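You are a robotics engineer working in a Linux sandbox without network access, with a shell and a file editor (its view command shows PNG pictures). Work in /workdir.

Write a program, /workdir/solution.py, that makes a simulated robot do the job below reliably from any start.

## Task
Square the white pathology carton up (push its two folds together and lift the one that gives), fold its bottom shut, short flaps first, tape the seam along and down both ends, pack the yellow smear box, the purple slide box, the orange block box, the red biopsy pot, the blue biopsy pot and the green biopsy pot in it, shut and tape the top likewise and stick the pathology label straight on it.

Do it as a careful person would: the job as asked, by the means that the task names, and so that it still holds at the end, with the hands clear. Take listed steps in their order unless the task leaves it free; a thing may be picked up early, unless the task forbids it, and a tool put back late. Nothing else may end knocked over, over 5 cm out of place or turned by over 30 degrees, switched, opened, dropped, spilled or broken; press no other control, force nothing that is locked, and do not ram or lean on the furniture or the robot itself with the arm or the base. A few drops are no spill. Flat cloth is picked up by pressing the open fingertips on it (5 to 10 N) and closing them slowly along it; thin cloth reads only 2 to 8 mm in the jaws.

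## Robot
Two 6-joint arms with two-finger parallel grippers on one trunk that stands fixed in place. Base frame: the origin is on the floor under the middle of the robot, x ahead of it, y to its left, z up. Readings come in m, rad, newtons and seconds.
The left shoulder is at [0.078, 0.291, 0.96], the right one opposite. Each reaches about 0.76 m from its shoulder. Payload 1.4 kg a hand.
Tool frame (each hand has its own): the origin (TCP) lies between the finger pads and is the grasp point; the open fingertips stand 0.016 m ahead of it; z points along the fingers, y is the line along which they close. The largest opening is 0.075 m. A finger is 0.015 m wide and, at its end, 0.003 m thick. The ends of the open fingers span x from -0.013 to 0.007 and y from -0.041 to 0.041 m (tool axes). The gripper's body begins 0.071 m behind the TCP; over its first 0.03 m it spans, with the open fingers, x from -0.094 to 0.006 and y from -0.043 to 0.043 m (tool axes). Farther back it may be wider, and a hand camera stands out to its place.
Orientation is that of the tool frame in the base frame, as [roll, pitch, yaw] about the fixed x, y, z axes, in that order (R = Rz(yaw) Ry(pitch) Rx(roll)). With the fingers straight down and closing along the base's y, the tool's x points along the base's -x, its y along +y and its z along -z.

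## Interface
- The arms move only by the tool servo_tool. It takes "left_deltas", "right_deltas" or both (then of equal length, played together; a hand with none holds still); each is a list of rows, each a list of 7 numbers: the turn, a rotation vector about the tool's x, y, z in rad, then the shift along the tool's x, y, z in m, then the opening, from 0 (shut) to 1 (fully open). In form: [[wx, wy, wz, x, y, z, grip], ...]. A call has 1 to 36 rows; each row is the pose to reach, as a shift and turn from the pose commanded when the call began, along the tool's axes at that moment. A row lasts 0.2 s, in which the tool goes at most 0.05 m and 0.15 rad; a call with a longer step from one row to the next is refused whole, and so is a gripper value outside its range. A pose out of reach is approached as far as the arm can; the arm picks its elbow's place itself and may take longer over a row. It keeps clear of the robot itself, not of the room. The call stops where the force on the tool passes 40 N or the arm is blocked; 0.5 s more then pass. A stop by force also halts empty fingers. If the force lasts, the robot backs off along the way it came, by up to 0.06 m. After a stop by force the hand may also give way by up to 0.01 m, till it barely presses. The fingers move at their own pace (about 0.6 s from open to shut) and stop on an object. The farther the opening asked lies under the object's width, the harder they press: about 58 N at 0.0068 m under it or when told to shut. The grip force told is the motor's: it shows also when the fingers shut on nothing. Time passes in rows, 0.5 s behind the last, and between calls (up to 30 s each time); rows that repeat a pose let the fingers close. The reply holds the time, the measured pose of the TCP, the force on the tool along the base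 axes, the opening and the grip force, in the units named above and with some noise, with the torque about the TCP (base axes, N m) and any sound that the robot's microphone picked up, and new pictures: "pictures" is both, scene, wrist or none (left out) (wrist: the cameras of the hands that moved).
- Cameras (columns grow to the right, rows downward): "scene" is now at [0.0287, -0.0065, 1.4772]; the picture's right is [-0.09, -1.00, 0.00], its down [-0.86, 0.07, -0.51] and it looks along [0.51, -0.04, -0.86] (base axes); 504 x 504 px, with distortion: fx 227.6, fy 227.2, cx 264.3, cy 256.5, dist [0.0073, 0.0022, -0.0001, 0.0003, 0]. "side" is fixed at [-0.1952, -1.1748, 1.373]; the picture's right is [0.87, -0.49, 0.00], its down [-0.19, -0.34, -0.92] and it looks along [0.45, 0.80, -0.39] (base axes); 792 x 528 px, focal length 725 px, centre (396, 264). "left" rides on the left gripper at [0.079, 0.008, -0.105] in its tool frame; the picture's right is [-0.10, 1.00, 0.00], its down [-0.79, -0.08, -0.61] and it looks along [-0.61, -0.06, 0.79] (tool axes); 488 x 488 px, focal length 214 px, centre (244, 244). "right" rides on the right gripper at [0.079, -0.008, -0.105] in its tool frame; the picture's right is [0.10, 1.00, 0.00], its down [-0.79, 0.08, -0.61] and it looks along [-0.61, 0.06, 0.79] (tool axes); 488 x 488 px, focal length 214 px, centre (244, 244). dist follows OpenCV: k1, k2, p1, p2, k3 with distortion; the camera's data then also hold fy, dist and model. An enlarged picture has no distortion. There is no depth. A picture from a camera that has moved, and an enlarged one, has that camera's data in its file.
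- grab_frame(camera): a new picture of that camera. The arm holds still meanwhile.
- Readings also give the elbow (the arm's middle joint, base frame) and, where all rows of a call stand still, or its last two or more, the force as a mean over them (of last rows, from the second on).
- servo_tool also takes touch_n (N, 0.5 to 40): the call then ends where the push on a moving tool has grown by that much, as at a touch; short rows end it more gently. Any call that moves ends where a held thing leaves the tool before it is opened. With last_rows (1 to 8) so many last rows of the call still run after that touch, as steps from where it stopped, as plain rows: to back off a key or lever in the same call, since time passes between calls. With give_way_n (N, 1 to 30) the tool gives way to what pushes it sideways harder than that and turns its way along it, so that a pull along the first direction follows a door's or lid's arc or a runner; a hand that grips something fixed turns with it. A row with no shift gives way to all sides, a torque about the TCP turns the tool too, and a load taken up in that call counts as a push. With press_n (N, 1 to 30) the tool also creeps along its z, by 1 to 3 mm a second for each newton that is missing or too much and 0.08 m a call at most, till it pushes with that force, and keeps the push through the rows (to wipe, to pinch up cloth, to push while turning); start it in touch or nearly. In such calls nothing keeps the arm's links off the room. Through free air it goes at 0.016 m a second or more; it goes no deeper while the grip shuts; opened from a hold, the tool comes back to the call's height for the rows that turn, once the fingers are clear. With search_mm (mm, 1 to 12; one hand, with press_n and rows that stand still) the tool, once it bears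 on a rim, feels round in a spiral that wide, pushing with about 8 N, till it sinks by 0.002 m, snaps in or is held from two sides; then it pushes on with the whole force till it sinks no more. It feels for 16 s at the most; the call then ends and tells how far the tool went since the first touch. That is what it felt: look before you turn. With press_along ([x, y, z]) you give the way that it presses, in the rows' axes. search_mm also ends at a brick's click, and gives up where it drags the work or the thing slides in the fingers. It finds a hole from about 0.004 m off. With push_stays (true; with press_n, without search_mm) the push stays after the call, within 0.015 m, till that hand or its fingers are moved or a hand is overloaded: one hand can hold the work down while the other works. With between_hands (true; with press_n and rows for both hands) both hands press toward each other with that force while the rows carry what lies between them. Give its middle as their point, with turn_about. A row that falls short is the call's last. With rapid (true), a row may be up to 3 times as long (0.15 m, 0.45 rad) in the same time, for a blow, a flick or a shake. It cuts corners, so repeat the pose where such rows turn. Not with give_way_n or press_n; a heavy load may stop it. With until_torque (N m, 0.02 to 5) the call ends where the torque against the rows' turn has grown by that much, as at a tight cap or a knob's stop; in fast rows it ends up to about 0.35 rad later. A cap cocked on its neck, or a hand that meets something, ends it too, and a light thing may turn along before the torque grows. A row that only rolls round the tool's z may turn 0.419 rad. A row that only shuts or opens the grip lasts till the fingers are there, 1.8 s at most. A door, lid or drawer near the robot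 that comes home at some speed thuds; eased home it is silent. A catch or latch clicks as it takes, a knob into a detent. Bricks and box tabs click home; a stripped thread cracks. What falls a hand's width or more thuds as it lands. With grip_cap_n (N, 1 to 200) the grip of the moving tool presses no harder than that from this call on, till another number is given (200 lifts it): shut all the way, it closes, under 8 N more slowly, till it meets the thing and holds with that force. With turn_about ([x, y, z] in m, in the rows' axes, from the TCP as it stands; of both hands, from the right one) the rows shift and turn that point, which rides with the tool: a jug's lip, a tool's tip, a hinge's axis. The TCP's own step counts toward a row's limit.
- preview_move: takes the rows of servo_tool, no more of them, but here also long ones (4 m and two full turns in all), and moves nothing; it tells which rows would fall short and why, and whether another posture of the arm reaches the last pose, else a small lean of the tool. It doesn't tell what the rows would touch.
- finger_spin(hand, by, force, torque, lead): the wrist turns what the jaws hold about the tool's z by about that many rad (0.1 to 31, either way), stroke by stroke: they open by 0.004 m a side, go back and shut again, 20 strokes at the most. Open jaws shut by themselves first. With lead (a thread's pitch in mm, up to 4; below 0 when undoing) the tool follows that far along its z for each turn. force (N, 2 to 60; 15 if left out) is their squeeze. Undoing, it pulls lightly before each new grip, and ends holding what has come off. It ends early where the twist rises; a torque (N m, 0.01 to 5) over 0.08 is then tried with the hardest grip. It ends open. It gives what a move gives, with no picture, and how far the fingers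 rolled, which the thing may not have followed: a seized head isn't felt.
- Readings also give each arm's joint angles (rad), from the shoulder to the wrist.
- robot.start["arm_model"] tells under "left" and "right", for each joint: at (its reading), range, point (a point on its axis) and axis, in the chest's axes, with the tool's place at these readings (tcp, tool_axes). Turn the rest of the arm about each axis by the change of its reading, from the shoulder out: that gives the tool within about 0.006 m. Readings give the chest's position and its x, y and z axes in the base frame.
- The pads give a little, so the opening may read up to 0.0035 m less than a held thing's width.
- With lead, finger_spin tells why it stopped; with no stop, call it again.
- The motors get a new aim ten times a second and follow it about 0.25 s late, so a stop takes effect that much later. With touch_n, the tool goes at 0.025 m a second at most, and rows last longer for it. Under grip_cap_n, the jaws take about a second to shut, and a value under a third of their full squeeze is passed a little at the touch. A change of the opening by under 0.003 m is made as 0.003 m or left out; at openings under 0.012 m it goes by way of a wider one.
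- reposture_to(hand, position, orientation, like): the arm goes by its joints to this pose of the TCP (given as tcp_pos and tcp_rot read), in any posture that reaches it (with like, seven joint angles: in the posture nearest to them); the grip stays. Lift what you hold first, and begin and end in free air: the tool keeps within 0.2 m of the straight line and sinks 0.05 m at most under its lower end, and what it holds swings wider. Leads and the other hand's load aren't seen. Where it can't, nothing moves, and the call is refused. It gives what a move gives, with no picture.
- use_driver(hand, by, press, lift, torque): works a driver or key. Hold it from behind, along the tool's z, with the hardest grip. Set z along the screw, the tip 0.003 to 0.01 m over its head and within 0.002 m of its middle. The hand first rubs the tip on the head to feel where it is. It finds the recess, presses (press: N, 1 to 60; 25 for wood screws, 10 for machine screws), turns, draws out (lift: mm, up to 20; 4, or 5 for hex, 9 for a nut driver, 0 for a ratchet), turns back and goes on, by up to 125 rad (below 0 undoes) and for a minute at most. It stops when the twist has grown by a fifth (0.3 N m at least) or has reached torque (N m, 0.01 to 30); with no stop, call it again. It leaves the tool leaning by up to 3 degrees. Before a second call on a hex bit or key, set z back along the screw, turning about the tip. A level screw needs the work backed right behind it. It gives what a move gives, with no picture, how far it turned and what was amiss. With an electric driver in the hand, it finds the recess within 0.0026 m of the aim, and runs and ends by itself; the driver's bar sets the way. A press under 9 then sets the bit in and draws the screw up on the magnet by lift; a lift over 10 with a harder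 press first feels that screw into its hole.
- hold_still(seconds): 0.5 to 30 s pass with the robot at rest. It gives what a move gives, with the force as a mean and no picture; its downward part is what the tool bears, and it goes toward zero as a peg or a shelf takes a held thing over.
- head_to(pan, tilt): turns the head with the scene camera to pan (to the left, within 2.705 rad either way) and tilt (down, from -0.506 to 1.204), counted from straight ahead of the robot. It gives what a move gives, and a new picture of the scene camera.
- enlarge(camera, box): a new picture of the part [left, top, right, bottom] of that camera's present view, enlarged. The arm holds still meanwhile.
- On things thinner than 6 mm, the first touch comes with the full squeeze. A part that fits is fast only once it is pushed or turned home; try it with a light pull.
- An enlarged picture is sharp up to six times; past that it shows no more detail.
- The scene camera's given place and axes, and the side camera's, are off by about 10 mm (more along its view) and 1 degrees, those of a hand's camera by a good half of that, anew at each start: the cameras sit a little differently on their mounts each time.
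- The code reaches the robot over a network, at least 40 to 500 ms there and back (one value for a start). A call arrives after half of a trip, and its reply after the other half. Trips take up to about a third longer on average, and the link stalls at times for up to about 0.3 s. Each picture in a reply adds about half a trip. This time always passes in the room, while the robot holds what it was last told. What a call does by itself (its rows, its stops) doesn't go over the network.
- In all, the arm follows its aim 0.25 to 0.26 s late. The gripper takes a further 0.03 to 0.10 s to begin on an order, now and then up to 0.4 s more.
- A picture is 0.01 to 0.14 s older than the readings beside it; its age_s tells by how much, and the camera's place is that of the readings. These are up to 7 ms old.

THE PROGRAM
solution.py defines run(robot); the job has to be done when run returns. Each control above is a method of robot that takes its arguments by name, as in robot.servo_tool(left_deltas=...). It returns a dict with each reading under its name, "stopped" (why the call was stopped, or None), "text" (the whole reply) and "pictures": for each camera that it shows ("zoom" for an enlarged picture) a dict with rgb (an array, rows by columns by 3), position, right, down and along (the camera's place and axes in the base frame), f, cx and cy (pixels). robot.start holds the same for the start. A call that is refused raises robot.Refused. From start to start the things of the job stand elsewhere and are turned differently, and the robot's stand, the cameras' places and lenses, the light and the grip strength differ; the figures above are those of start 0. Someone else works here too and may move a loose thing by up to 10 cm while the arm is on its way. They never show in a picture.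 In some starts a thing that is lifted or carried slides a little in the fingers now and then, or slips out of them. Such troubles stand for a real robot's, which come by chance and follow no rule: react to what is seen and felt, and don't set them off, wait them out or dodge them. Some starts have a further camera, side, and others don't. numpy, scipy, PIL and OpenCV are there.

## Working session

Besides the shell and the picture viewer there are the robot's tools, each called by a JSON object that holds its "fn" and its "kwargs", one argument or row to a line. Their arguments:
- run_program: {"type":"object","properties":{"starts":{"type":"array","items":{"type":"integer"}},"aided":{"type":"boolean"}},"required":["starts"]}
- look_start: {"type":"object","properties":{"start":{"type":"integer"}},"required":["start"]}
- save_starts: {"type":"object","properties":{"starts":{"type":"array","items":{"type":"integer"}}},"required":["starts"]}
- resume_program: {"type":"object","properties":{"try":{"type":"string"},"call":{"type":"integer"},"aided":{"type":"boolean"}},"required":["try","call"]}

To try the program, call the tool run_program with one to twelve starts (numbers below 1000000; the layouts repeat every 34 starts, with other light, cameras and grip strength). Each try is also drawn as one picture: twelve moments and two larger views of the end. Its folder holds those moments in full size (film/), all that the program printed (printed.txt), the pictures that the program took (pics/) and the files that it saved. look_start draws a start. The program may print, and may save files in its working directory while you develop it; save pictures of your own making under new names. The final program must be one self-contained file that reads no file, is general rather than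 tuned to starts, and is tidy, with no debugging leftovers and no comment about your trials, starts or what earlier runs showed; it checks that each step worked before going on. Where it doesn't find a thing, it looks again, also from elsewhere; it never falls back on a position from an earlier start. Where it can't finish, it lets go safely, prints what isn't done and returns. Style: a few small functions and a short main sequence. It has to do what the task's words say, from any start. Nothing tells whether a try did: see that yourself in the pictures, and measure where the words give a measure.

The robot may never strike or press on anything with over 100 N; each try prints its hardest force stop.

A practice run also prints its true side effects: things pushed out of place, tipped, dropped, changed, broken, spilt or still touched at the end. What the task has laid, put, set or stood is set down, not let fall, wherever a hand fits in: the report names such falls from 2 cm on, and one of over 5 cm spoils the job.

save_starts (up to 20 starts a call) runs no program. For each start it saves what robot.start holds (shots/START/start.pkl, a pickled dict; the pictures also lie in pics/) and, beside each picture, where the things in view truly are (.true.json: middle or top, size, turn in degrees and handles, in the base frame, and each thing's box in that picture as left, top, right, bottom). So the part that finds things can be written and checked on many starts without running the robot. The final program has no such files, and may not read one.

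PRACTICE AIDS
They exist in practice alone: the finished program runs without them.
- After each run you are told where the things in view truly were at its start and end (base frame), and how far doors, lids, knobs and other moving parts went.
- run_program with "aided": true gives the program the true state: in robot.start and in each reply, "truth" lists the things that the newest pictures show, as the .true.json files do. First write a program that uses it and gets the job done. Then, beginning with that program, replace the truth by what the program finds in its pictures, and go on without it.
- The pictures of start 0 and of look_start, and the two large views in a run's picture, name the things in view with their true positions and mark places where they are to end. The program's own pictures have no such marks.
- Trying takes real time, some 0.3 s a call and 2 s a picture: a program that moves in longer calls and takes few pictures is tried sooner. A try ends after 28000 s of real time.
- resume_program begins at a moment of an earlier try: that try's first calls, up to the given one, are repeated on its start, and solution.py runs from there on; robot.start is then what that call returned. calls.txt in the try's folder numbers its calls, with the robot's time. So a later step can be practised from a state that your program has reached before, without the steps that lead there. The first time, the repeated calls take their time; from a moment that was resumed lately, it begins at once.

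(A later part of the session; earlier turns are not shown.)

```bash
cd /workdir && cat src/c_job.py
```

```text
# ---------------------------------------------------------------- the carton

TIP = np.array([-0.0035, 0, 0.016])
FOLDING, TAPING, LABELLING = Pose((0.425, 0), 20, 0), Pose((0.508, -0.025), 58, 0), Pose((0.49, 0), 20, 0)


def approach(bot, find, poses, close_up=lambda: None, known=None):
    """Bring hands to the poses (p, R, grip) that belong to a thing, and look again from there until it stays where it is."""
    thing, before = known or find(), None
    for _ in range(5):
        for h, pose in poses(thing).items():
            bot.travel(h, *pose[:3])
        if before is not None and thing.off(before) < 0.025:
            bot.settle(*poses(thing), tries=3)
            return thing
        before, thing = thing, close_up() or find()
    raise Trouble('a thing does not stay in its place')


def put_down(bot, h, p, R, grip):
    """Set what a hand holds down, with the tool at this pose, and let go of it."""
    arm = bot.arm[h]
    arm.tip = np.zeros(3)
    bot.travel(h, p + 0.035 * Z, R, speed=0.15)
    bot.settle(h)
    bot.go(h, p + 0.003 * Z, speed=0.05)
    arm.drop()
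    bot.move({h: [(p,), (p,), (p, R, grip), (p,), (p,), (p + 0.06 * Z,)]}, grip_cap_n=200)


def withdraw(bot):
    """Lift what is held, stop pressing, let go, put the held things back (but for the label) and bring the hands aside."""
    for h, arm in sorted(bot.arm.items(), key=lambda item: -item[1].weight):
        arm.restart()
        if not arm.holds(arm.span):
            arm.drop()
        if not len(arm.cargo):
            bot.go(h, grip=max(arm.grip, 0.3), rest=3, grip_cap_n=200)
        for step in [0.035 * Z] * 4 if arm.weight else [0.004 * Z - 0.02 * arm.R[:, 2]] * 3:
            with contextlib.suppress(NoWay):
                bot.go(h, arm.goal + step, speed=0.08, rest=0)
    bot.park()
    for h, arm in bot.arm.items():
        if arm.weight:
            put_down(bot, h, *arm.source, min(1, (arm.span + 0.025) / 0.075))
    bot.park()


def slide_flat(bot, scene):
    """Press on the flat carton with both hands and slide it to where they can get at its folds."""
    needs = np.vstack([patch(0.1, 0.16), grid([-0.03, 0.015], [0.198, -0.208], [0])])
    goal = scene.spot(Pose((0.42, 0), 5, TABLE), needs, 30, 16)

    def pressing(flat, share=0, z=None, force=0):
        swing, z = np.clip(goal.angle - flat.angle, -45, 45), z or 0.05 + 0.15 * sind(scene.gape)
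        start, line = (Pose(flat.top + t * (goal.top - flat.top), swing * (t - 0.5), TABLE) for t in (0, share))
        pitches = {s: np.interp(start.at(0, 0.1 * s, 0)[0], [0.3, 0.38, 0.52, 0.62], [3, 25, 25, 40]) for _, s in ENDS}
        return {h: (line.at(0, 0.1 * s, z), lean(line.U, -s * line.V, pitches[s], 20), 0, -force * Z) for h, s in ENDS}

    for _ in range(5):
        flat = scene.find_flat()
        if scene.gape > 20 or flat.off(goal) < 0.035 and np.diff(scene.lack(np.array([goal.values, flat.values]), needs)) < 0.006:
            return
        bot.use(TIP)
        flat = approach(bot, scene.find_flat, pressing, known=flat)
        beyond = 1 + 0.005 / flat.off(goal)
        bot.both([pressing(flat, 0, 0.009), pressing(flat, 0, 0.009, 6)], speed=0.04)
        bot.both([pressing(flat, share, 0.009, 6) for share in (0.3, 0.7, beyond)], speed=0.05)
        bot.both([pressing(flat, beyond, 0.009), pressing(flat, beyond)], speed=0.08)
        scene.expect_box(Pose(goal.top, flat.angle + np.clip(goal.angle - flat.angle, -45, 45), TABLE))


def swung(flat, a):
    """How far the right fold has moved when the carton is a degrees open."""
    return 0.15 * ((1 - cosd(a)) * flat.V + sind(a) * Z)


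def diagonal(a):
    return np.hypot(0.22 + 0.15 * cosd(a), 0.15 * sind(a))


def touch_folds(bot, scene, height):
    """Set the left fingertips on the table against one fold, and a right fingertip against the other, so high over the table."""
    left, right = bot.arm['left'], bot.arm['right']

    def at_folds(flat, z=0.05):
        frames = {tilt: turn(np.radians(tilt) * flat.U) @ lean(flat.U, flat.V, 20) for tilt in (-38, -32, -26, 16)}
        tilt = max((-38, -32, -26), key=lambda tilt: bot.leeway('left', [(flat.at(0, 0.197, 0.003), frames[tilt])], 0, ['carton']) - tilt / 2500)
        return {'left': (flat.at(0, 0.197, z + 0.003), frames[tilt], 0), 'right': (flat.at(0, -0.198, z) + swung(flat, scene.gape), frames[16], 1)}

    left.tip, right.tip = np.array([0.002, -0.003, 0.016]), np.array([0.002, -0.0375, 0.016])
    flat = approach(bot, scene.find_flat, at_folds)
    bot.both([at_folds(flat, 0.02)])
    bot.settle()
    bot.move({h: [pose, (None, None, None, -3 * Z)] for h, pose in at_folds(flat, 0).items()}, speed=0.03)
    pl, pr = np.r_[left.goal[:2], left.at[2]], np.r_[right.goal[:2], right.at[2] + height]
    for inward in (0.001, 0.005, 0.01, 0.016):
        bot.go('right', pr + inward * flat.V, push=NO_PUSH, speed=0.02)
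        for _ in range(2):
            if abs(right.at[2] - pr[2]) > 0.001:
                bot.settle('right', within=0, tries=1)
    bot.go('left', pl - 0.012 * flat.V, speed=0.015)
    bot.move({'left': [(None, None, None, -4 * flat.V - 2 * Z)], 'right': [(None, None, None, 4 * flat.V)]}, speed=0.03)
    dev('say', 'touch', np.linalg.norm(right.at - left.at), right.at[2] - pr[2], left.at[2], pr[2], np.degrees(np.arcsin(left.R[:, 2] @ flat.V)), flat.values, scene.gape)
    return flat


def lift_fold(bot, flat, gape, most):
    """Push the two folds together and lift the right one, with less force as the carton gives. Tells where that fold lay."""
    left, right = bot.arm['left'], bot.arm['right']
    start, excess = right.at - swung(flat, gape), np.linalg.norm(right.at - left.at) - diagonal(gape)
    most = min(most, 0.15 / right.softness(flat.V))
    steps = [(gape + min(0.7 * force, 11), force) for force in np.linspace(8, most, 6)] + [(a, most) for a in (16, 22, 29, 37, 46, 55) if a > gape + 12]

    def gives(a, force):
        p = start + swung(flat, a) - 0.012 * Z * np.clip(a / 45 - 0.2, 0, 1)
        push = force * unit(np.r_[right.at[:2], p[2]] - left.at)
        bot.move({'left': [(None, None, None, push * [1, 1, 0] - 3 * Z)], 'right': [(p, None, None, -push)]}, speed=0.04)
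        slip = diagonal(a) + excess - np.linalg.norm(right.at - left.at) - 0.0007 * (force - 4)
        dev('gape', a, force, slip, right.at - start)
        return -0.02 < slip < 0.018

    if abs(excess) < 0.016 and all(gives(a, min(force, 5.6 / sind(a))) for a, force in steps):
        return start
    bot.move({'left': [(None, None, None, -2 * flat.V - 2 * Z)], 'right': [(None, None, None, 2 * flat.V)]})
    bot.move({'left': [(left.at, None, None, NO_PUSH)], 'right': [(start + swung(flat, gape + 4), None, None, flat.V)]}, speed=0.06)
    bot.move({'left': [(left.goal + 0.01 * flat.V,)], 'right': [(right.goal - 0.02 * flat.V, None, None, NO_PUSH)]}, speed=0.06)
    raise Trouble('the carton does not open')


def square_up(bot, scene):
    """Open the carton and fold it past square, as it springs back."""
    def fold(a, along, down):
        return start + swung(flat, a) - 0.012 * Z, None, None, along * flat.V - down * Z

    slide_flat(bot, scene)
    height, force = ((0.0075, 22), (0.006, 26), (0.009, 26))[bot.tries % 3]
    flat = touch_folds(bot, scene, height)
    scene.pried = True
    start = lift_fold(bot, flat, scene.gape, force)
    angles = [a for a in range(60, 96, 5) if a > scene.gape + 10]
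    bot.move({'left': [(None, None, None, -2 * flat.V - 3 * Z)], 'right': [fold(a, max(2, 10 - a / 10), (a - 47) / 6) for a in angles]}, speed=0.06)
    bot.go('right', *fold(98, 0.5, 10))
    dev('square')
    bot.move({'left': [(None, None, None, NO_PUSH), (bot.arm['left'].goal + 0.03 * flat.V + 0.04 * Z,)]})
    scene.expect_box(flat.moved(0, 0.075).raised(LYING))
    try:
        bot.park('left')
        bot.move({'right': [fold(a, 0, 10) for a in range(100, 121, 5)]}, speed=0.06)
        bot.move({'right': [fold(a, 0, 8) for a in range(125, 141, 5)]}, speed=0.06, rest=30)
        dev('overfolded')
        bot.move({'right': [fold(a, 0, 2) for a in range(140, 84, -5)]}, speed=0.08)
        bot.move({'right': [(fold(a, 0, 0)[0] + way, None, None, NO_PUSH) for a, way in ((85, 0.005 * Z), (75, 0.012 * Z), (85, 0.05 * (Z - flat.V)))]}, speed=0.05)
        bot.park()
        dev('left')
        scene.find_box()
        if abs(scene.skew) > 12:
            raise Trouble('the carton springs back')
    except Trouble:
        scene.gape = 70
        scene.expect_box(flat)
        raise


def overturn(bot, scene, move, goal):
    """Make a move that is to leave the carton at the goal with its open end showing, and see which way up it is then."""
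    before = scene.box, scene.flaps
    try:
        move()
    except Trouble as trouble:
        dev('retry', trouble)
        withdraw(bot)
    scene.expect_box(goal)
    bot.park()
    if not scene.shows_box(goal, np.zeros(4)):
        scene.shows_box(*before)
        raise Trouble('the carton has not turned over')


def stand_up(bot, scene, rim):
    """Pinch the upper flap at the lying carton's near end, and stand the carton with that end up."""
    box = scene.spot(FOLDING.raised(rim), swing=15)

    def way(tube, side, pitch, skew, steep):
        def across(U, pitch):
            return frame(sind(pitch) * U - cosd(pitch) * Z, side * np.cross(Z, U))

        def tilted(a, up):
            tall = rim - TABLE + 0.068
            p = box.at(0.153 * cosd(a) - tall * sind(a) - 0.0765, 0, TABLE - rim + tall * cosd(a) + 0.153 * sind(a) + up)
            return p, across(box.U, np.interp(a, [0, 20], [40, 38] if steep else [25, 30]))

        R = across(tube.U, pitch)
        p = tube.at(-0.0505, 0, 0) - 0.056 * R[:, 2]
        low, inward = p - 0.044 * cosd(pitch) * Z, 0.4 * side * max(-side * p[1], 0) * np.array([0, 1, 0])
        poses = [(low - 0.05 * tube.U, R), (low, R), (p, R), (p + 0.11 * Z + inward, R), tilted(20, 0.03), tilted(20, -0.002)]
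        return [(p, R @ turn([0, np.radians(skew), 0])) for p, R in poses + [tilted(a, -0.005) for a in (15, 8, 0)]]

    def carry():
        holds = [(h, side, pitch, skew, steep) for steep in (0, 1) for skew in (0, 20, -20) for pitch in (55, 42, 68) for h, side in ENDS[::-1]]
        merits = [min(0.008, bot.leeway(h, way(scene.box, *hold), 1, ['carton'])) - k / 5000 for k, (h, *hold) in enumerate(holds)]
        h, *hold = holds[np.argmax(merits)]
        dev('stand', h, hold, max(merits))
        if max(merits) < -0.5:
            raise NoWay('the carton is out of reach')
        arm = bot.arm[h]
        poses = way(approach(bot, scene.find_box, lambda tube: {h: (*way(tube, *hold)[0], 1)}, known=scene.box), *hold)
        bot.move({h: poses[1:3]}, speed=0.06)
        bot.go(h, grip=0, rest=7, grip_cap_n=20)
        bot.move({h: poses[3:5]}, speed=0.12)
        dev('carried')
        bot.move({h: poses[5:6]}, speed=0.04)
        bot.go(h, grip=0.4, rest=2, grip_cap_n=200)
        bot.move({h: poses[6:]}, speed=0.06)
        bot.go(h, arm.goal - 0.06 * arm.R[:, 2], grip=0.6)

    bot.use(np.zeros(3))
    scene.find_box()
    overturn(bot, scene, carry, box)


def on_flap(hinge, inward, R, a, force, grip=0, radius=0.057):
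    """The fingertip's waypoint for pressing a flap to a degrees from upright."""
    along, out = sind(a) * inward + cosd(a) * Z, sind(a) * Z - cosd(a) * inward
    gap = 0.002 + 0.0095 * abs(R[:, 0] @ out) + 0.003 * abs(R[:, 1] @ out)
    return hinge + radius * along + gap * out, R, grip, -force * out


def plough(bot, scene, h, side):
    """Push a short flap in, with the other hand behind the carton."""
    other = HANDS[h == 'left']

    def ready(box):
        n = -side * box.V
        R = lean(-n, box.U, 53, 15) if other == 'left' else lean(-n, box.U, np.interp(box.top[2], [UPRIGHT, UPTURNED], [22, 35]), 20) @ yawed(180)
        return {other: (box.at(0, -0.149 * side, -0.04), R, 1),
                h: (box.at(0.012, 0.1865 * side, 0.035), lean(n, box.U, 2.5 * side - 7.5, 25), 0)}

    bot.use(TIP)
    box = approach(bot, scene.find_box, ready)
    U, n, R = box.U, -side * box.V, bot.arm[h].R
    hinge, stop = box.at(0.012, 0.1115 * side, 0), box.at(0, -0.119 * side, -0.04)
    bot.go(other, stop, speed=0.1)
    bot.settle()
    way = [(hinge - 0.045 * n + 0.033 * Z,), (hinge - 0.015 * n + 0.033 * Z, R, 0, 2.5 * n - 3 * Z), (hinge + 0.02 * n + 0.033 * Z,)]
    way += [on_flap(hinge, n, R, 60, 4.5)] + [on_flap(hinge, n, lean(n, U, 0, 20), a, 4.5) for a in (75, 90)]
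    bot.move({h: way, other: [(stop, None, 1, -f * n) for f in (0, 2, 2, 1.5, 0.5, 0)]}, speed=0.04)
    dev('ploughed')
    bot.move({h: [on_flap(hinge, n, lean(n, U, 0, 20), a, 0) for a in (70, 50)] + [(hinge + 0.11 * Z - 0.03 * n, lean(n, U, 20, 30))],
              other: [(stop,), (stop,), (stop + 0.04 * n + 0.03 * Z,)]}, speed=0.1)
    scene.expect_flap(LEFT if side > 0 else RIGHT, 45)


def fold_short_flaps(bot, scene):
    """Plough each short flap in, then fold both far past square, as they spring back."""
    def pressed(box, a, force, up=0):
        pitch = np.interp(a, [110, 135, 160], [38, 32, 19])
        return {h: on_flap(box.at(0.012, 0.1115 * s, up), -s * box.V, lean(-s * box.V, box.U, pitch, 17), a, force, radius=0.06) for h, s in ENDS}

    shift_box(bot, scene, FOLDING, 0.05, 15)
    for (h, side), flap in zip(ENDS[::-1], (RIGHT, LEFT)):
        if scene.flaps[flap] < 25:
            plough(bot, scene, h, side)
    bot.use(TIP)
    box = approach(bot, scene.find_box, lambda box: pressed(box, 30, 0, 0.03))
    bot.both([pressed(box, 45, 0), pressed(box, 70, 4)] + [pressed(box, a, a / 24) for a in (90, 105, 120, 135)], speed=0.05, rest=2)
    dev('overfolded')
    bot.both([pressed(box, a, 0) for a in (110, 90, 75)] + [pressed(box, 75, 0, 0.085)], speed=0.1)
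    for flap in (LEFT, RIGHT):
        scene.expect_flap(flap, 85)
    bot.park()
    scene.find_box(LEFT, RIGHT)
    if min(scene.flaps[[LEFT, RIGHT]]) < 65:
        raise Trouble('the short flaps do not stay down')


def pinched(box, side, a, back=0, down=0):
    """The left hand's waypoint for holding a long flap by its left end, folded to a degrees."""
    along = cosd(a) * Z - side * sind(a) * box.U
    R = turn(np.radians(10) * (a / 84) ** 3 * box.U) @ frame(-cosd(20) * box.V - sind(20) * along, -along)
    return box.at(0.0765 * side, 0.086, 0) + 0.045 * along - back * R[:, 2], R, None, -down * Z


def pinch(bot, scene, h, pose):
    """Close a hand's fingertips on a flap; pose gives the waypoint for a carton and a distance back along the fingers."""
    bot.arm[h].tip = TIP
    box = approach(bot, scene.find_box, lambda box: {h: (*pose(box, 0.06)[:2], 0.5)})
    bot.move({h: [pose(box, 0)]}, speed=0.08)
    bot.go(h, grip=0, rest=6, grip_cap_n=30)
    return box


def let_go(bot, h):
    arm = bot.arm[h]
    bot.go(h, grip=0.4, rest=3, grip_cap_n=200)
    bot.go(h, arm.goal - 0.06 * arm.R[:, 2])


def shift_box(bot, scene, place, within=0.025, swing=0):
    """Slide the carton to a place by a long flap, in as many pinches as the hands need for it."""
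    def held(box, end, side, pitch, back=0):
        a = max(scene.flaps[FAR if side > 0 else NEAR], 0)
        along, out = cosd(a) * Z - side * sind(a) * box.U, end * box.V
        R = frame(-cosd(pitch) * out - sind(pitch) * along, sind(pitch) * out - cosd(pitch) * along)
        return box.at(0.0765 * side, 0.045 * end, 0) + 0.048 * along - back * R[:, 2], R

    def path(box):
        return [Pose(values, values[2], box.top[2]) for values in np.linspace(box.values, goal.values, 7)]

    def merit(h, *hold):
        poses = [held(scene.box, *hold, 0.06)] + [held(box, *hold) for box in path(scene.box)]
        count = next((k for k, pose in enumerate(poses) if bot.leeway(h, [pose], 0.5, ['carton']) < 0.002), len(poses))
        return count - 1 if count < len(poses) or bot.arm[h].reaches(held(goal, *hold, 0.06)) else count - 1.5

    goal = scene.spot(place.raised(scene.box.top[2]), swing=swing)
    bot.use(TIP)
    for _ in range(5):
        if scene.find_box().off(goal) < within:
            return
        bot.park()
        ways = [(h, end, side * end, pitch) for pitch in (48, 33, 65, 85) for side in (1, -1) for h, end in ENDS]
        count, _, (h, *hold) = max((merit(*way), -k, way) for k, way in enumerate(ways))
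        dev('way', count, h, hold)
        if count < 2:
            break
        stops = path(pinch(bot, scene, h, lambda box, back: held(box, *hold, back)))[1:int(count)]
        bot.move({h: [held(box, *hold) for box in stops]}, speed=0.06, spin=0.35)
        scene.expect_box(stops[-1], 0, scene.flaps)
        let_go(bot, h)
    raise Trouble('the carton cannot be slid to its place')


def press_short_flaps(bot, box):
    """Press both short flaps down with the open right fingers, which go in beyond the middle to miss the near flap's edge."""
    arm = bot.arm['right']
    arm.tip = TIP
    bot.travel('right', box.at(-0.012, 0, 0.1), lean(box.U, box.V, 36), 1)
    bot.go('right', box.at(0.02, 0, 0.035))
    bot.settle('right')
    bot.move({'right': [(box.at(0.02, 0, -0.018),), (box.at(-0.012, 0, -0.018),)]}, speed=0.05)
    dev('peek', 'pressed', box.top, 0.4)
    if arm.at[2] > box.top[2] + 0.004:
        raise Trouble('the short flaps do not go down')


def fold_long_flap(bot, scene, side):
    """Fold a long flap with a pinch; for the first, the right fingers keep the short flaps out of its way."""
    flap = FAR if side > 0 else NEAR
    start, first = max(scene.flaps[flap], 0), max(scene.flaps[[FAR, NEAR]]) < 20
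    bot.park('right')
    box = pinch(bot, scene, 'left', lambda box, back: pinched(box, side, start, back))
    if first:
        press_short_flaps(bot, box)
    with contextlib.suppress(Stopped):
        bot.move({'left': [pinched(box, side, a, 0, 4) for a in np.linspace(start, 45, 4)[1:]]}, speed=0.05, spin=0.4)
    if first:
        bot.move({'right': [(box.at(-0.015, 0, 0.1),), (box.at(-0.06, -0.06, 0.13),)]})
    with contextlib.suppress(Stopped):
        bot.move({'left': [pinched(box, side, a, 0, 6) for a in (60, 72, 84)]}, spin=0.4, rest=40)
    dev('84')
    bot.move({'left': [pinched(box, side, a) for a in (65, 45)]}, spin=0.4)
    let_go(bot, 'left')
    scene.expect_flap(flap, 43)


def fold_long_flaps(bot, scene):
    shift_box(bot, scene, TAPING)
    for side, flap in ((1, FAR), (-1, NEAR)):
        if scene.flaps[flap] < 35:
            fold_long_flap(bot, scene, side)
    bot.park()
    scene.find_box(FAR, NEAR)
    if min(scene.flaps[[FAR, NEAR]]) < 35:
        raise Trouble('the long flaps do not stay down')


def hold_shut(bot, scene):
    """Press both long flaps shut with the open left fingers, one on each."""
    arm = bot.arm['left']

    def over(box, z, grip=1, force=0, share=1):
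        middle = 0.038 * (sind(scene.flaps[NEAR]) - sind(scene.flaps[FAR]))
        return box.at(share * middle, 0.06, z), lean(-box.V, box.U, 38), grip, -force * Z

    arm.tip = TIP
    for _ in range(3):
        box = approach(bot, lambda: scene.find_box(FAR, NEAR), lambda box: {'left': over(box, 0.08)})
        bot.move({'left': [over(box, 0.066)]}, speed=0.04)
        bot.settle('left', within=0.001)
        bot.move({'left': [over(box, 0.04), over(box, 0.025, 0.9, 6, 0.5), over(box, 0.01, 0.7, 18, 0)]}, speed=0.04, rest=3)
        scene.expect_box(box, 0, [90] * 4)
        dev('held')
        box = scene.find_box(FAR, NEAR)
        if min(scene.flaps[[FAR, NEAR]]) > 75:
            return box
        bot.move({'left': [(None, None, None, NO_PUSH), (arm.goal + 0.1 * Z,)]}, speed=0.06)
        scene.expect_box(box, 0, [43, 88] * 2)
    raise Trouble('the long flaps do not shut')


def clasped(p, angle, share=0, gap=0, force=5):
    """Waypoints for a finger pad of each hand on the carton's two ends; share is how far the hands have turned for carrying it."""
    U, V, _ = yawed(angle).T
    pitches, tilt = 15 + (1 - share) * np.array([25, 42]), 25 + 7 * share
    return {h: (p + s * (0.113 + gap) * V, frame(cosd(tilt) * (sind(a) * U - cosd(a) * Z) - s * sind(tilt) * V, -cosd(a) * U - sind(a) * Z),
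                1, -s * force * V) for (h, s), a in zip(ENDS, pitches)}


def clasp(bot, scene):
    """Take the shut carton between the hands by the near top corners of its ends. Gives the middle between them."""
    bot.park()
    for h, s in ENDS:
        bot.arm[h].tip = np.array([-0.003, s * 0.0375, 0.016])
    box = approach(bot, scene.find_box, lambda box: clasped(box.at(-0.075, 0, -0.002), box.angle, 0, 0.018))
    grip = box.moved(-0.061, 0, -0.015)
    bot.both([clasped(grip.top, box.angle, 0, 0.012, 0)], speed=0.06)
    bot.settle()
    carry_clasped(bot, [clasped(grip.top, box.angle, 0, -0.003, 0), clasped(grip.top, box.angle)], 0.03)
    dev('squeezed')
    return grip


def carry_clasped(bot, steps, speed=0.05):
    bot.both(steps, speed=speed)
    dev('say', 'clasp', np.linalg.norm(bot.arm['left'].at - bot.arm['right'].at))
    if np.linalg.norm(bot.arm['left'].at - bot.arm['right'].at) < 0.2:
        raise Trouble('the carton is not between the hands')


def unclasp(bot, p, angle, share):
    bot.both([clasped(p + up * Z, angle, share * part, gap, 0) for up, part, gap in ((0, 1, 0), (0, 1, 0.02), (0.05, 0.5, 0.03))], speed=0.08)


def tip_over(bot, scene):
    """Lift the carton by its near side, and let it down on its far side."""
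    tube = scene.spot(Pose((0.4865, 0), 8, LYING), patch(0.15, 0.113))
    edge = tube.moved(-0.1265, 0).raised(TABLE)

    def corner(a):
        return edge.at(0.213 * sind(a - 40), 0, 0.213 * cosd(a - 40))

    def carry():
        grip = clasp(bot, scene)
        lift = [clasped(np.r_[(grip.top + (corner(54) - grip.top) * t)[:2], corner(min(54 * t, 40))[2] + 0.012],
                        grip.angle + (edge.angle - grip.angle) * t, t) for t in np.linspace(0, 1, 7)[1:]]
        carry_clasped(bot, lift[:2])
        carry_clasped(bot, lift[2:])
        dev('hanging')
        bot.both([clasped(corner(a), edge.angle, 1) for a in range(54, 91, 9)], speed=0.05)
        dev('tipped')
        unclasp(bot, corner(90), edge.angle, 1)

    overturn(bot, scene, carry, tube)


def turn_box(bot, scene):
    """Slide the shut carton round to where the right hand can lay the label along it."""
    box = scene.spot(LABELLING.raised(UPRIGHT))
    grip, goal = clasp(bot, scene), box.moved(-0.061, 0, -0.015)
    carry_clasped(bot, [clasped(np.r_[values[:2], goal.top[2]], values[2]) for values in np.linspace(grip.values, goal.values, 6)[1:]])
    dev('turned')
    unclasp(bot, goal.top, goal.angle, 0)
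    scene.expect_box(box, 0, [90] * 4)
    bot.park()
    if scene.find_box().off(box) > 0.06:
        raise Trouble('the carton is not turned for the label')
```

```bash
cd /workdir && cat src/d_tape.py src/e_pack.py src/f_label.py
```

```text
# ---------------------------------------------------------------- the tape

GRIPPED = np.diag([1., -1, -1])
TAPING_HOLD = 0.05, GRIPPED
ROLLER = np.array([0.2345, -0.034, 0])


def gun_shape(place, axes):
    """Spheres that cover the tape gun, for a tool that is at place on its handle with these axes."""
    roll = [((0.126 + 0.04 * cosd(a), 0.025 + 0.04 * sind(a), z) for z in (-0.015, 0.015)) for a in range(0, 360, 45)]
    shape = beads(((-0.05, 0, 0), (0.07, 0, 0), 0.015), ((0.2345, -0.034, -0.016), (0.2345, -0.034, 0.016), 0.013),
                  ((0.07, 0, -0.023), (0.23, -0.03, -0.023), 0.006), *[(*ends, 0.014) for ends in roll])
    return np.column_stack([(shape[:, :3] - [place, 0, 0]) @ axes, shape[:, 3]])


def on_handle(gun, place, axes, up=0):
    """The right hand's pose on the handle of the lying gun."""
    return gun.at(place, 0, up), gun.axes @ axes


def handle_leeway(bot, place, axes, *guns):
    return bot.leeway('right', [on_handle(gun, place, axes, up) for gun in guns for up in (0, 0.05)], 0.9, GUN)


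def carrying(bot, *guns):
    """The hold (place, axes) from behind the handle with which the hand best reaches the gun at these poses."""
    holds = {pitch: (0.03, lean(*np.eye(3)[:2], pitch)) for pitch in (0, 15, -15, 30, -30, 42)}
    return holds[max(holds, key=lambda pitch: handle_leeway(bot, *holds[pitch], *guns) - abs(pitch) / 4000)]


def take_gun(bot, scene, hold):
    """Lift the gun by its handle; hold gives the hold for the gun's pose."""
    arm = bot.arm['right']
    arm.tip = np.zeros(3)
    for _ in range(3):
        gun = approach(bot, scene.find_gun, lambda gun: {'right': (*on_handle(gun, *hold(gun), 0.05), 0.9)},
                       lambda: scene.close_up(scene.hand_view('right'), gun_wire, scene.gun))
        scene.hold = place, axes = hold(gun)
        bot.go('right', *on_handle(gun, place, axes), speed=0.06)
        bot.settle('right')
        bot.go('right', grip=0, rest=4, grip_cap_n=200)
        if arm.holds(0.022):
            arm.take(4.1, np.array([0.117 - place, 0.01, 0]) @ axes, gun_shape(place, axes))
            bot.go('right', *on_handle(gun, place, axes, 0.035), speed=0.08)
            if arm.holds(0.022):
                for name in GUN:
                    del bot.things[name]
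                return
        arm.drop()
        bot.move({'right': [(None, None, 0.9), (None,), on_handle(gun, place, axes, 0.06)]})
    raise Trouble('the tape gun does not stay in the hand')


def lay_gun(bot, scene, gun):
    put_down(bot, 'right', *on_handle(gun, *scene.hold), 0.8)
    scene.expect_gun(gun)


def gun_rest(bot, scene):
    """A free place where the hand can lay the gun down and take it the other way round."""
    arm = bot.arm['right']
    radius, facing, roll = grid(np.arange(0.24, 0.45, 0.02), np.arange(-90, 50, 3), [-104, -90, -76, 76, 90, 104]).T
    places = np.column_stack([arm.chain.points[0, :2] + radius[:, None] * np.column_stack([cosd(facing), sind(facing)]), facing + roll])
    points = np.vstack([patch(0.06, 0.055) + [0.13, 0.025, 0], patch(0.04, 0.025) + [0.21, -0.025, 0], patch(0.06, 0.025)]) + (TABLE + 0.025) * Z
    work = [scene.spot(pose).block(0.085, 0.125, 0, 1) for pose in (FOLDING, TAPING)]
    room = scene.room(poses_spread(places, points), np.arange(len(points)) < 81, [scene.box.block(0.08, 0.115, -1, 1), bot.things['feeder'], *work])
    cost = 10 * (0.045 - room).clip(0) + 0.2 * np.linalg.norm(places[:, :2] - scene.home.top[:2], axis=1)
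    with arm.bare():
        for values in places[cost.argsort()[:400]]:
            gun = Pose(values, values[2], TABLE + 0.029)
            if all(handle_leeway(bot, *hold, gun) > 0.003 for hold in (TAPING_HOLD, scene.hold)):
                dev('rest', gun.values, room[(places == values).all(1)][0])
                return gun
    raise Trouble('there is no room to turn the tape gun')


def turn_gun(bot, scene):
    """Lay the gun so that the hand can take it the other way round, which the wrist needs for taping."""
    take_gun(bot, scene, lambda gun: carrying(bot, gun))
    scene.home = scene.home if scene.rest else scene.gun
    scene.rest = gun_rest(bot, scene)
    lay_gun(bot, scene, scene.rest)


def fetch_gun(bot, scene):
    def hold(gun):
        if handle_leeway(bot, *TAPING_HOLD, gun) < -0.012:
            raise Unseen('the tape gun does not lie ready')
        return TAPING_HOLD

    try:
        take_gun(bot, scene, hold)
    except Unseen:
        turn_gun(bot, scene)
        take_gun(bot, scene, hold)


def return_gun(bot, scene):
    """Put the gun back where it lay when it was first taken."""
    for _ in range(3):
        take_gun(bot, scene, lambda gun: carrying(bot, gun, scene.home))
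        lay_gun(bot, scene, scene.home)
        bot.park()
        if scene.find_gun().off(scene.home) < 0.045:
            return
    raise Trouble('the tape gun is not back in its place')


def roll_along(bot, stops, into, force, drag=NO_PUSH):
    """Roll the tape on along a face through the stops (p, R), at the depth that is felt."""
    arm = bot.arm['right']
    for p, R in stops:
        bot.go('right', p + into * ((arm.goal - p) @ into), R, push=force * into + drag, speed=0.04, rest=0)
        arm.learn(into)
        dev('roll', arm.at - p)
        if abs((arm.goal - p) @ into) > 0.035:
            raise Trouble('the roller has lost the carton')


def tape_up(bot, box, gun):
    """Roll the tape up the right end, and bring the roller round the edge without pressing on it."""
    arm, V = bot.arm['right'], box.V
    bot.go('right', box.at(0, -0.155, -0.047), gun(-25), speed=0.1)
    bot.settle('right', tries=3)
    bot.go('right', box.at(0, -0.128, -0.05), speed=0.04)
    roll_along(bot, [(box.at(0, -0.125, z), gun(-25)) for z in (-0.05, -0.04, -0.03, -0.02, -0.01)], V, 7)
    p = arm.goal
    bot.move({'right': [(p + 0.01 * Z, None, None, 4 * V), (p + 0.02 * Z, None, None, V), (p + 0.034 * Z + 0.004 * V, None, None, NO_PUSH)]}, speed=0.03)
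    bot.settle('right', within=0.006)
    bot.go('right', p + 0.034 * Z + 0.024 * V, speed=0.03)
    bot.settle('right', within=0.006)


def tape_along(bot, box, gun):
    """Roll the tape along the seam; half way the left fingers make room, and hold the carton down beside it."""
    askew = box.moved(0, 0, 0, -18)
    roll_along(bot, [(box.at(0, -0.098, 0.014), gun(-25))], -Z, 3)
    roll_along(bot, [(box.at(0, v, 0.014), gun(-25)) for v in (-0.096, -0.08, -0.06, -0.04, -0.02)], -Z, 8)
    bot.move({'left': [(None, None, None, NO_PUSH), (bot.arm['left'].goal + 0.025 * Z,),
                       (box.at(0.063, 0.065, 0.03), lean(-askew.V, askew.U, 56, -45), 0), (box.at(0.063, 0.065, 0.015),)]}, speed=0.08)
    bot.settle('left')
    bot.move({'left': [(box.at(0.063, 0.065, 0.003),), (None, None, None, -18 * Z)]}, speed=0.04)
    dev('beside')
    roll_along(bot, [(box.at(0, v, 0.014), gun(tilt)) for v, tilt in ((0, -20), (0.02, -10), (0.04, 0), (0.06, 15), (0.08, 28), (0.098, 38))], -Z, 8)


def tape_down(bot, box, gun):
    """Bring the roller round the far edge, roll the tape down the left end, and tilt the gun until its blade cuts."""
    arm, V = bot.arm['right'], box.V
    p = arm.goal
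    steep = max(tilt for tilt in (46, 50, 54, 58) if tilt == 46 or arm.reaches((box.at(0, 0.11, -0.065), gun(tilt)), (box.at(0, 0.13, -0.02), gun(tilt))))
    dev('say', 'steep', steep)
    bot.move({'right': [(p + 0.008 * V, None, None, -3 * Z), (p + 0.02 * V, None, None, NO_PUSH)]}, speed=0.03)
    for beyond in (0.035, 0.047, 0.059):
        bot.go('right', p + beyond * V - 0.006 * Z, gun(46), push=NO_PUSH, speed=0.03)
        bot.track([{'right': (p + beyond * V - 0.032 * Z, gun(steep), None, NO_PUSH)}], speed=0.03, within=0.003, most=3)
        dev('roll', arm.at - arm.goal)
        if arm.at[2] < p[2] - 0.02:
            break
    down = (arm.goal - box.top)[2]
    bot.go('left', push=4 * V - 18 * Z)
    roll_along(bot, [(box.at(0, 0.125, down), gun(steep))], -V, 2, -1.5 * Z)
    roll_along(bot, [(box.at(0, 0.125, down - z), gun(steep)) for z in (0, 0.01, 0.02, 0.03, 0.04)], -V, 6, -1.5 * Z)
    dev('rolled')
    for tilt in (48, 40, 32, 24):
        bot.go('right', R=gun(tilt), push=-4 * V, spin=0.3)
        dev('cut', tilt)
        if bot.heard('snap'):
            break
    bot.move({'right': [(None, None, None, NO_PUSH), (arm.goal + 0.02 * V, gun(42)), (arm.goal + 0.02 * V + 0.1 * Z, gun(20))]}, speed=0.08)


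def tape(bot, scene):
    """Hold the long flaps shut, and run one strip up the right end, along the seam and down the left end."""
    def gun(tilt):
        aside = np.interp(tilt, [38, 55], [0, 1]) * np.interp(box.top[2], [UPRIGHT, UPTURNED], [6, -1])
        return turn(np.radians(aside) * box.V) @ np.column_stack([-Z, -box.V, -box.U]) @ yawed(tilt) @ lie.T

    left, right = bot.arm['left'], bot.arm['right']
    shift_box(bot, scene, TAPING, 0.04)
    bot.park('right')
    box = hold_shut(bot, scene)
    fetch_gun(bot, scene)
    right.tip, lie = GRIPPED @ (ROLLER - [TAPING_HOLD[0], 0, 0]), GRIPPED
    bot.travel('right', box.at(-0.1, -0.17, -0.01), gun(-25), speed=0.18)
    middle, lie = scene.sight_gun(*TAPING_HOLD)
    right.tip, lie = middle + lie @ ROLLER, GRIPPED @ turn(turn_of(GRIPPED @ lie) / 2)
    dev('roller')
    for part in (tape_up, tape_along, tape_down):
        part(bot, box, gun)
    dev('taped')
    bot.move({'left': [(None, None, None, NO_PUSH), (left.goal + 0.04 * (Z + box.U),)]})
    bot.park('left')
    lay_gun(bot, scene, scene.rest)
    bot.park()
    if not scene.shows_tape():
        raise Trouble('the seam is not taped')


# ---------------------------------------------------------------- the contents

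PAD = np.array([-0.005, 0, 0.004])
# For each thing: its place in the carton (u, v), the hand's pitch and tilt there, and how far ahead of its middle it is held.
BERTHS = {'yellow smear box': (0.034, -0.025, 11, 13, 0.029), 'purple slide box': (-0.034, -0.025, 11, -13, 0.029),
          'orange block box': (0.032, -0.074, 38, 13, 0), 'red biopsy pot': (-0.033, -0.072, 37, -12, 0),
          'blue biopsy pot': (0.033, -0.071, 36, 12, 0), 'green biopsy pot': (-0.033, -0.071, 36, -12, 0)}


def item_grasp(bot, item, name):
    """The left hand's pose and opening on a thing, with room round the hand and as near as can be to the pitch that it will have
    in the carton. A hand that has to tilt far to reach a box takes it in the middle."""
    (length, width, _), (*_, pitch, _, ahead) = ITEMS[name][1], BERTHS[name]
    angles, tilts = (np.arange(0, 360, 20), [0]) if length == width else ([0, 180], [-24, -15, -6, 0, 6, 15, 24])
    ways = grid(angles, np.unique(np.minimum(np.array([-20, -10, 0, 10, 20, 27, 34]), 57 - pitch)), tilts)
    costs = (ways[:, 1] ** 2 + 3 * ways[:, 2] ** 2) / 30000 + 0.03 * (np.abs(ways[:, 2]) > 6)
    best = -0.2, None
    for (angle, more, tilt), cost in zip(ways[costs.argsort()], np.sort(costs)):
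        way = Pose(item.top, angle + item.angle * (length > width), item.top[2])
        p, R = way.at(ahead * (abs(tilt) <= 6), 0, -0.004), lean(way.U, way.V, pitch + more, tilt)
        if 0.015 - cost > best[0]:
            best = max(best, (bot.leeway('left', [(p, R), (p + 0.06 * Z, R)], (width + 0.016) / 0.075, [name]) - cost, p, R), key=lambda grasp: grasp[0])
    if best[1] is None:
        raise Trouble(f'the {name} is out of reach')
    dev('more', name, best)
    room = bot.clearance('left', bot.arm['left'].posture(*best[1:]), (width + 0.022) / 0.075, ('table', name))
    return *best[1:], (width + np.clip(0.011 + room, 0.011, 0.022)) / 0.075


def grip_item(bot, scene, name):
    def over(item):
        p, R, grip = item_grasp(bot, item, name)
        return {'left': (p + 0.05 * Z, R, grip)}

    arm = bot.arm['left']
    arm.tip = PAD
    item = approach(bot, lambda: scene.find_item(name), over, lambda: scene.item_close_up(name), scene.items[name])
    bot.go('left', arm.goal - 0.05 * Z, speed=0.05)
    dev('say', 'down', (arm.at - arm.goal) * 1000, arm.grip * 75)
    if arm.at[2] > arm.goal[2] + 0.012:
        raise Trouble(f'the fingers do not get down beside the {name}')
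    bot.settle('left')
    bot.go('left', grip=0, rest=7, grip_cap_n=10)
    dev('peek', 'gripped', arm.at, 0.3)
    return item


def swivel_item(bot, scene, name, item):
    """Turn the gripped box where it lies, until its length points more to the arm's base."""
    arm = bot.arm['left']
    swing = np.clip(wrap(bearing(item.top - arm.chain.points[0]) - item.angle, 180), -30, 30)
    scene.expect_item(name, Pose(scene.items[name].top, item.angle + swing, scene.items[name].top[2]))
    bot.go('left', arm.goal + 0.002 * Z, yawed(swing) @ arm.R, spin=0.3)
    bot.go('left', grip=(ITEMS[name][1][1] + 0.016) / 0.075, rest=4, grip_cap_n=200)
    bot.go('left', arm.goal + 0.06 * Z, speed=0.08)


def take_item(bot, scene, name):
    arm, size = bot.arm['left'], ITEMS[name][1]
    item = grip_item(bot, scene, name)
    for _ in range(2):
        if abs(arm.R[2, 1]) > sind(10):
            swivel_item(bot, scene, name, item)
            item = grip_item(bot, scene, name)
    corners = item.spread(grid(*[[0.012 - s / 2, s / 2 - 0.012] for s in size[:2]], [0.012 - size[2]]))
    arm.take(0.4, NO_PUSH, np.column_stack([(corners - arm.p) @ arm.R, [0.013] * 4]))
    bot.things.pop(name, None)
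    if arm.holds(size[1]):
        bot.go('left', arm.goal + 0.06 * Z)
    if not arm.holds(size[1]):
        raise Trouble(f'the {name} is not in the hand')


def put_item(bot, scene, name):
    """Lower the held thing down the middle of the carton, lean it toward its place and set it down."""
    arm, (_, width, height), (u, v, pitch, tilt, _) = bot.arm['left'], ITEMS[name][1], BERTHS[name]
    low = (height - 0.004) * cosd(tilt) + width / 2 * sind(abs(tilt))

    def way_down(box):
        steps = [(0, -0.065, 0.24, 38, 0), (0, -0.065, 0.15, 38, 0), (0, min(v, -0.052), 0.1, max(pitch + 6, 33), 0),
                 (0.6 * u, min(v, -0.04), 0.056, max(pitch + 6, 27), 0.7 * tilt), (u, v, low, pitch, tilt)]
        return [(box.at(u, v, z - 0.096), lean(-box.V, box.U, pitch, tilt), None) for u, v, z, pitch, tilt in steps]

    way = way_down(approach(bot, scene.find_box, lambda box: {'left': way_down(box)[0]}, scene.box_close_up))
    for part in (way[1:3], way[3:4]):
        bot.move({'left': part}, speed=0.08, spin=0.4)
        bot.settle('left', within=0.003, tries=1)
    bot.move({'left': way[4:]}, speed=0.04, spin=0.3)
    dev('peek', 'low', arm.at, 0.3, 'left')
    if not arm.holds(width):
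        raise Trouble(f'the {name} has slipped out of the hand')
    arm.drop()
    bot.go('left', grip=(width + 0.009) / 0.075, rest=4, grip_cap_n=200)
    bot.move({'left': [(arm.goal - 0.02 * arm.R[:, 2],), way[2], *way[1::-1]]}, speed=0.1)


def lies_inside(bot, scene, name):
    """Look down into the carton for a thing."""
    box, arm = scene.find_box(), bot.arm['left']
    arm.tip = PAD
    poses = [(box.at(0, 0.035 + 0.003 * pitch, 0.115), lean(-box.V, box.U, pitch)) for pitch in (0, 8, 16, 24)]
    bot.travel('left', *next((pose for pose in poses if arm.reaches(pose)), poses[-1]), 1)
    view, floor = scene.hand_view('left'), box.spread(grid(np.linspace(-0.065, 0.065, 27), np.linspace(-0.1, 0.1, 41), [-0.08]))
    count = hued(view.sample(view.rgb, view.project(floor[view.shows(floor)])), ITEMS[name][0], 11, 0.4).sum()
    dev('inside', view, floor, count)
    return count > 6


def pack(bot, scene, name):
    bot.park('right')
    if not (bot.tries and lies_inside(bot, scene, name)):
        take_item(bot, scene, name)
        put_item(bot, scene, name)
        if not lies_inside(bot, scene, name):
            raise Trouble(f'the {name} is not in the carton')


def swap_ends(bot, scene):
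    """The hand reaches only the middle and one end of the carton's floor, so the carton is turned until its ends change places."""
    shift_box(bot, scene, FOLDING.moved(0.02, 0, 0, 85), 0.05)
    scene.expect_box(scene.box.moved(0, 0, 0, -180))


# ---------------------------------------------------------------- the label

LABEL_U = -0.034


def label_grip(along, bend):
    """Tool frame that pinches the end of a label, from its left a little, and bends that end up."""
    ahead, up = cosd(bend) * along - sind(bend) * Z, sind(bend) * along + cosd(bend) * Z
    z = cosd(20) * ahead - sind(20) * np.cross(Z, along)
    return frame(z, np.cross(up, z))


def take_label(bot, scene):
    """Pinch the label's free end, as flat as the arm can, and peel it off."""
    arm = bot.arm['right']

    def way_in(label):
        for bend in (40, 48, 56, 64, 72):
            R = label_grip(label.U, bend)
            p = label.at(0.014 * cosd(bend) + 0.018 * sind(bend) - 0.057, 0, 0.018 * cosd(bend) - 0.014 * sind(bend))
            way = [(p - back * R[:, 2] + up * Z, R, 0.8) for back, up in ((0.04, 0.03), (0.03, 0), (0, 0))]
            postures = [arm.posture(*pose[:2]) for pose in way + [(p + 0.13 * Z + 0.03 * label.U, R)]]
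            if all(q is not None and arm.chain.slack(q) > 0.05 and bot.clearance('right', q, 0.8, ['feeder']) > 0.005 for q in postures):
                dev('say', 'bend', bend)
                return way
        raise Trouble('the label is out of reach')

    bot.park()
    arm.tip = TIP
    label = approach(bot, scene.find_label, lambda label: {'right': way_in(label)[0]},
                     lambda: scene.close_up(scene.hand_view('right'), label_wire, scene.label))
    bot.move({'right': way_in(label)[1:]}, speed=0.05)
    bot.settle('right')
    dev('peek', 'at', arm.at, 0.16, 'side')
    bot.go('right', grip=0.35, grip_cap_n=200)
    bot.go('right', arm.goal + 0.012 * Z, grip=0, rest=5)
    dev('peek', 'shut', arm.at, 0.16, 'side')
    bot.go('right', arm.goal + 0.118 * Z + 0.03 * label.U, speed=0.05)
    dev('peek', 'up', arm.at - 0.03 * Z, 0.2, 'side')
    arm.take(0, NO_PUSH, beads(*[(TIP + across, TIP + across + 0.1 * np.array([sind(20), 0, cosd(20)]), 0.015)
                                 for across in np.outer([-0.03, 0.03], [cosd(20), 0, -sind(20)])]))


def stick_label(bot, scene):
    """Set the label's far end on the near flap, lower the rest and draw the fingers out from under it."""
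    arm = bot.arm['right']

    def laid(box, slope, up=0):
        return box.at(LABEL_U, 0.057 - 0.099 * cosd(slope), 0.004 + 0.099 * sind(slope) + up), label_grip(box.V, 45), 0

    if not len(arm.cargo):
        take_label(bot, scene)
    box = approach(bot, scene.find_box, lambda box: {'right': laid(box, 52, 0.025)})
    arm.drop()
    shift, twist = scene.sight_label(arm.goal, box.V, 52)
    dev('say', shift, twist, str(bot.T['pathology label']))
    way = [(p - shift, turn(-twist) @ R) for p, R, _ in [laid(box, 52, 0.012)] + [laid(box, slope) for slope in (52, 40, 28, 16, 6)]]
    bot.move({'right': way[:1]}, speed=0.05)
    bot.settle('right', within=0.0015, tries=3)
    bot.move({'right': way[1:]}, speed=0.03)
    dev('peek', 'laid', box.top, 0.3, 'side')
    bot.go('right', grip=0.25, rest=4)
    out = arm.goal - 0.035 * unit(arm.R[:, 2] * [1, 1, 0])
    bot.move({'right': [(out,), (out + 0.04 * Z,)]}, speed=0.04)
    bot.park()


def rub_label(bot, scene):
    """Press the label on in its middle, then rub it all over with the fingertips."""
    arm = bot.arm['left']
    arm.tip = TIP
    label = approach(bot, scene.find_stuck_label, lambda label: {'left': (label.at(0, 0, 0.03), lean(-label.U, -label.V, 30), 0)})
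    bot.move({'left': [(label.at(0, 0, 0.002),), (None, None, None, -7 * Z)]}, speed=0.04)
    strokes = [(-0.05, 0), (0.05, 0)] + [(u * way, v) for v, way in ((0.026, 1), (0.009, -1), (-0.009, 1), (-0.026, -1)) for u in (0.05, -0.05)]
    bot.move({'left': [(label.at(u, v, 0.002),) for u, v in strokes]}, speed=0.04)
    dev('peek', 'rubbed', label.top, 0.3, 'side')
    bot.move({'left': [(None, None, None, NO_PUSH), (arm.goal + 0.05 * Z,)]}, speed=0.06)
    bot.park()
    if abs(wrap(scene.find_stuck_label().angle - scene.box.angle - 90)) > 5:
        raise Trouble('the label is not straight')
    dev('say', str(bot.T['pathology label']))
```

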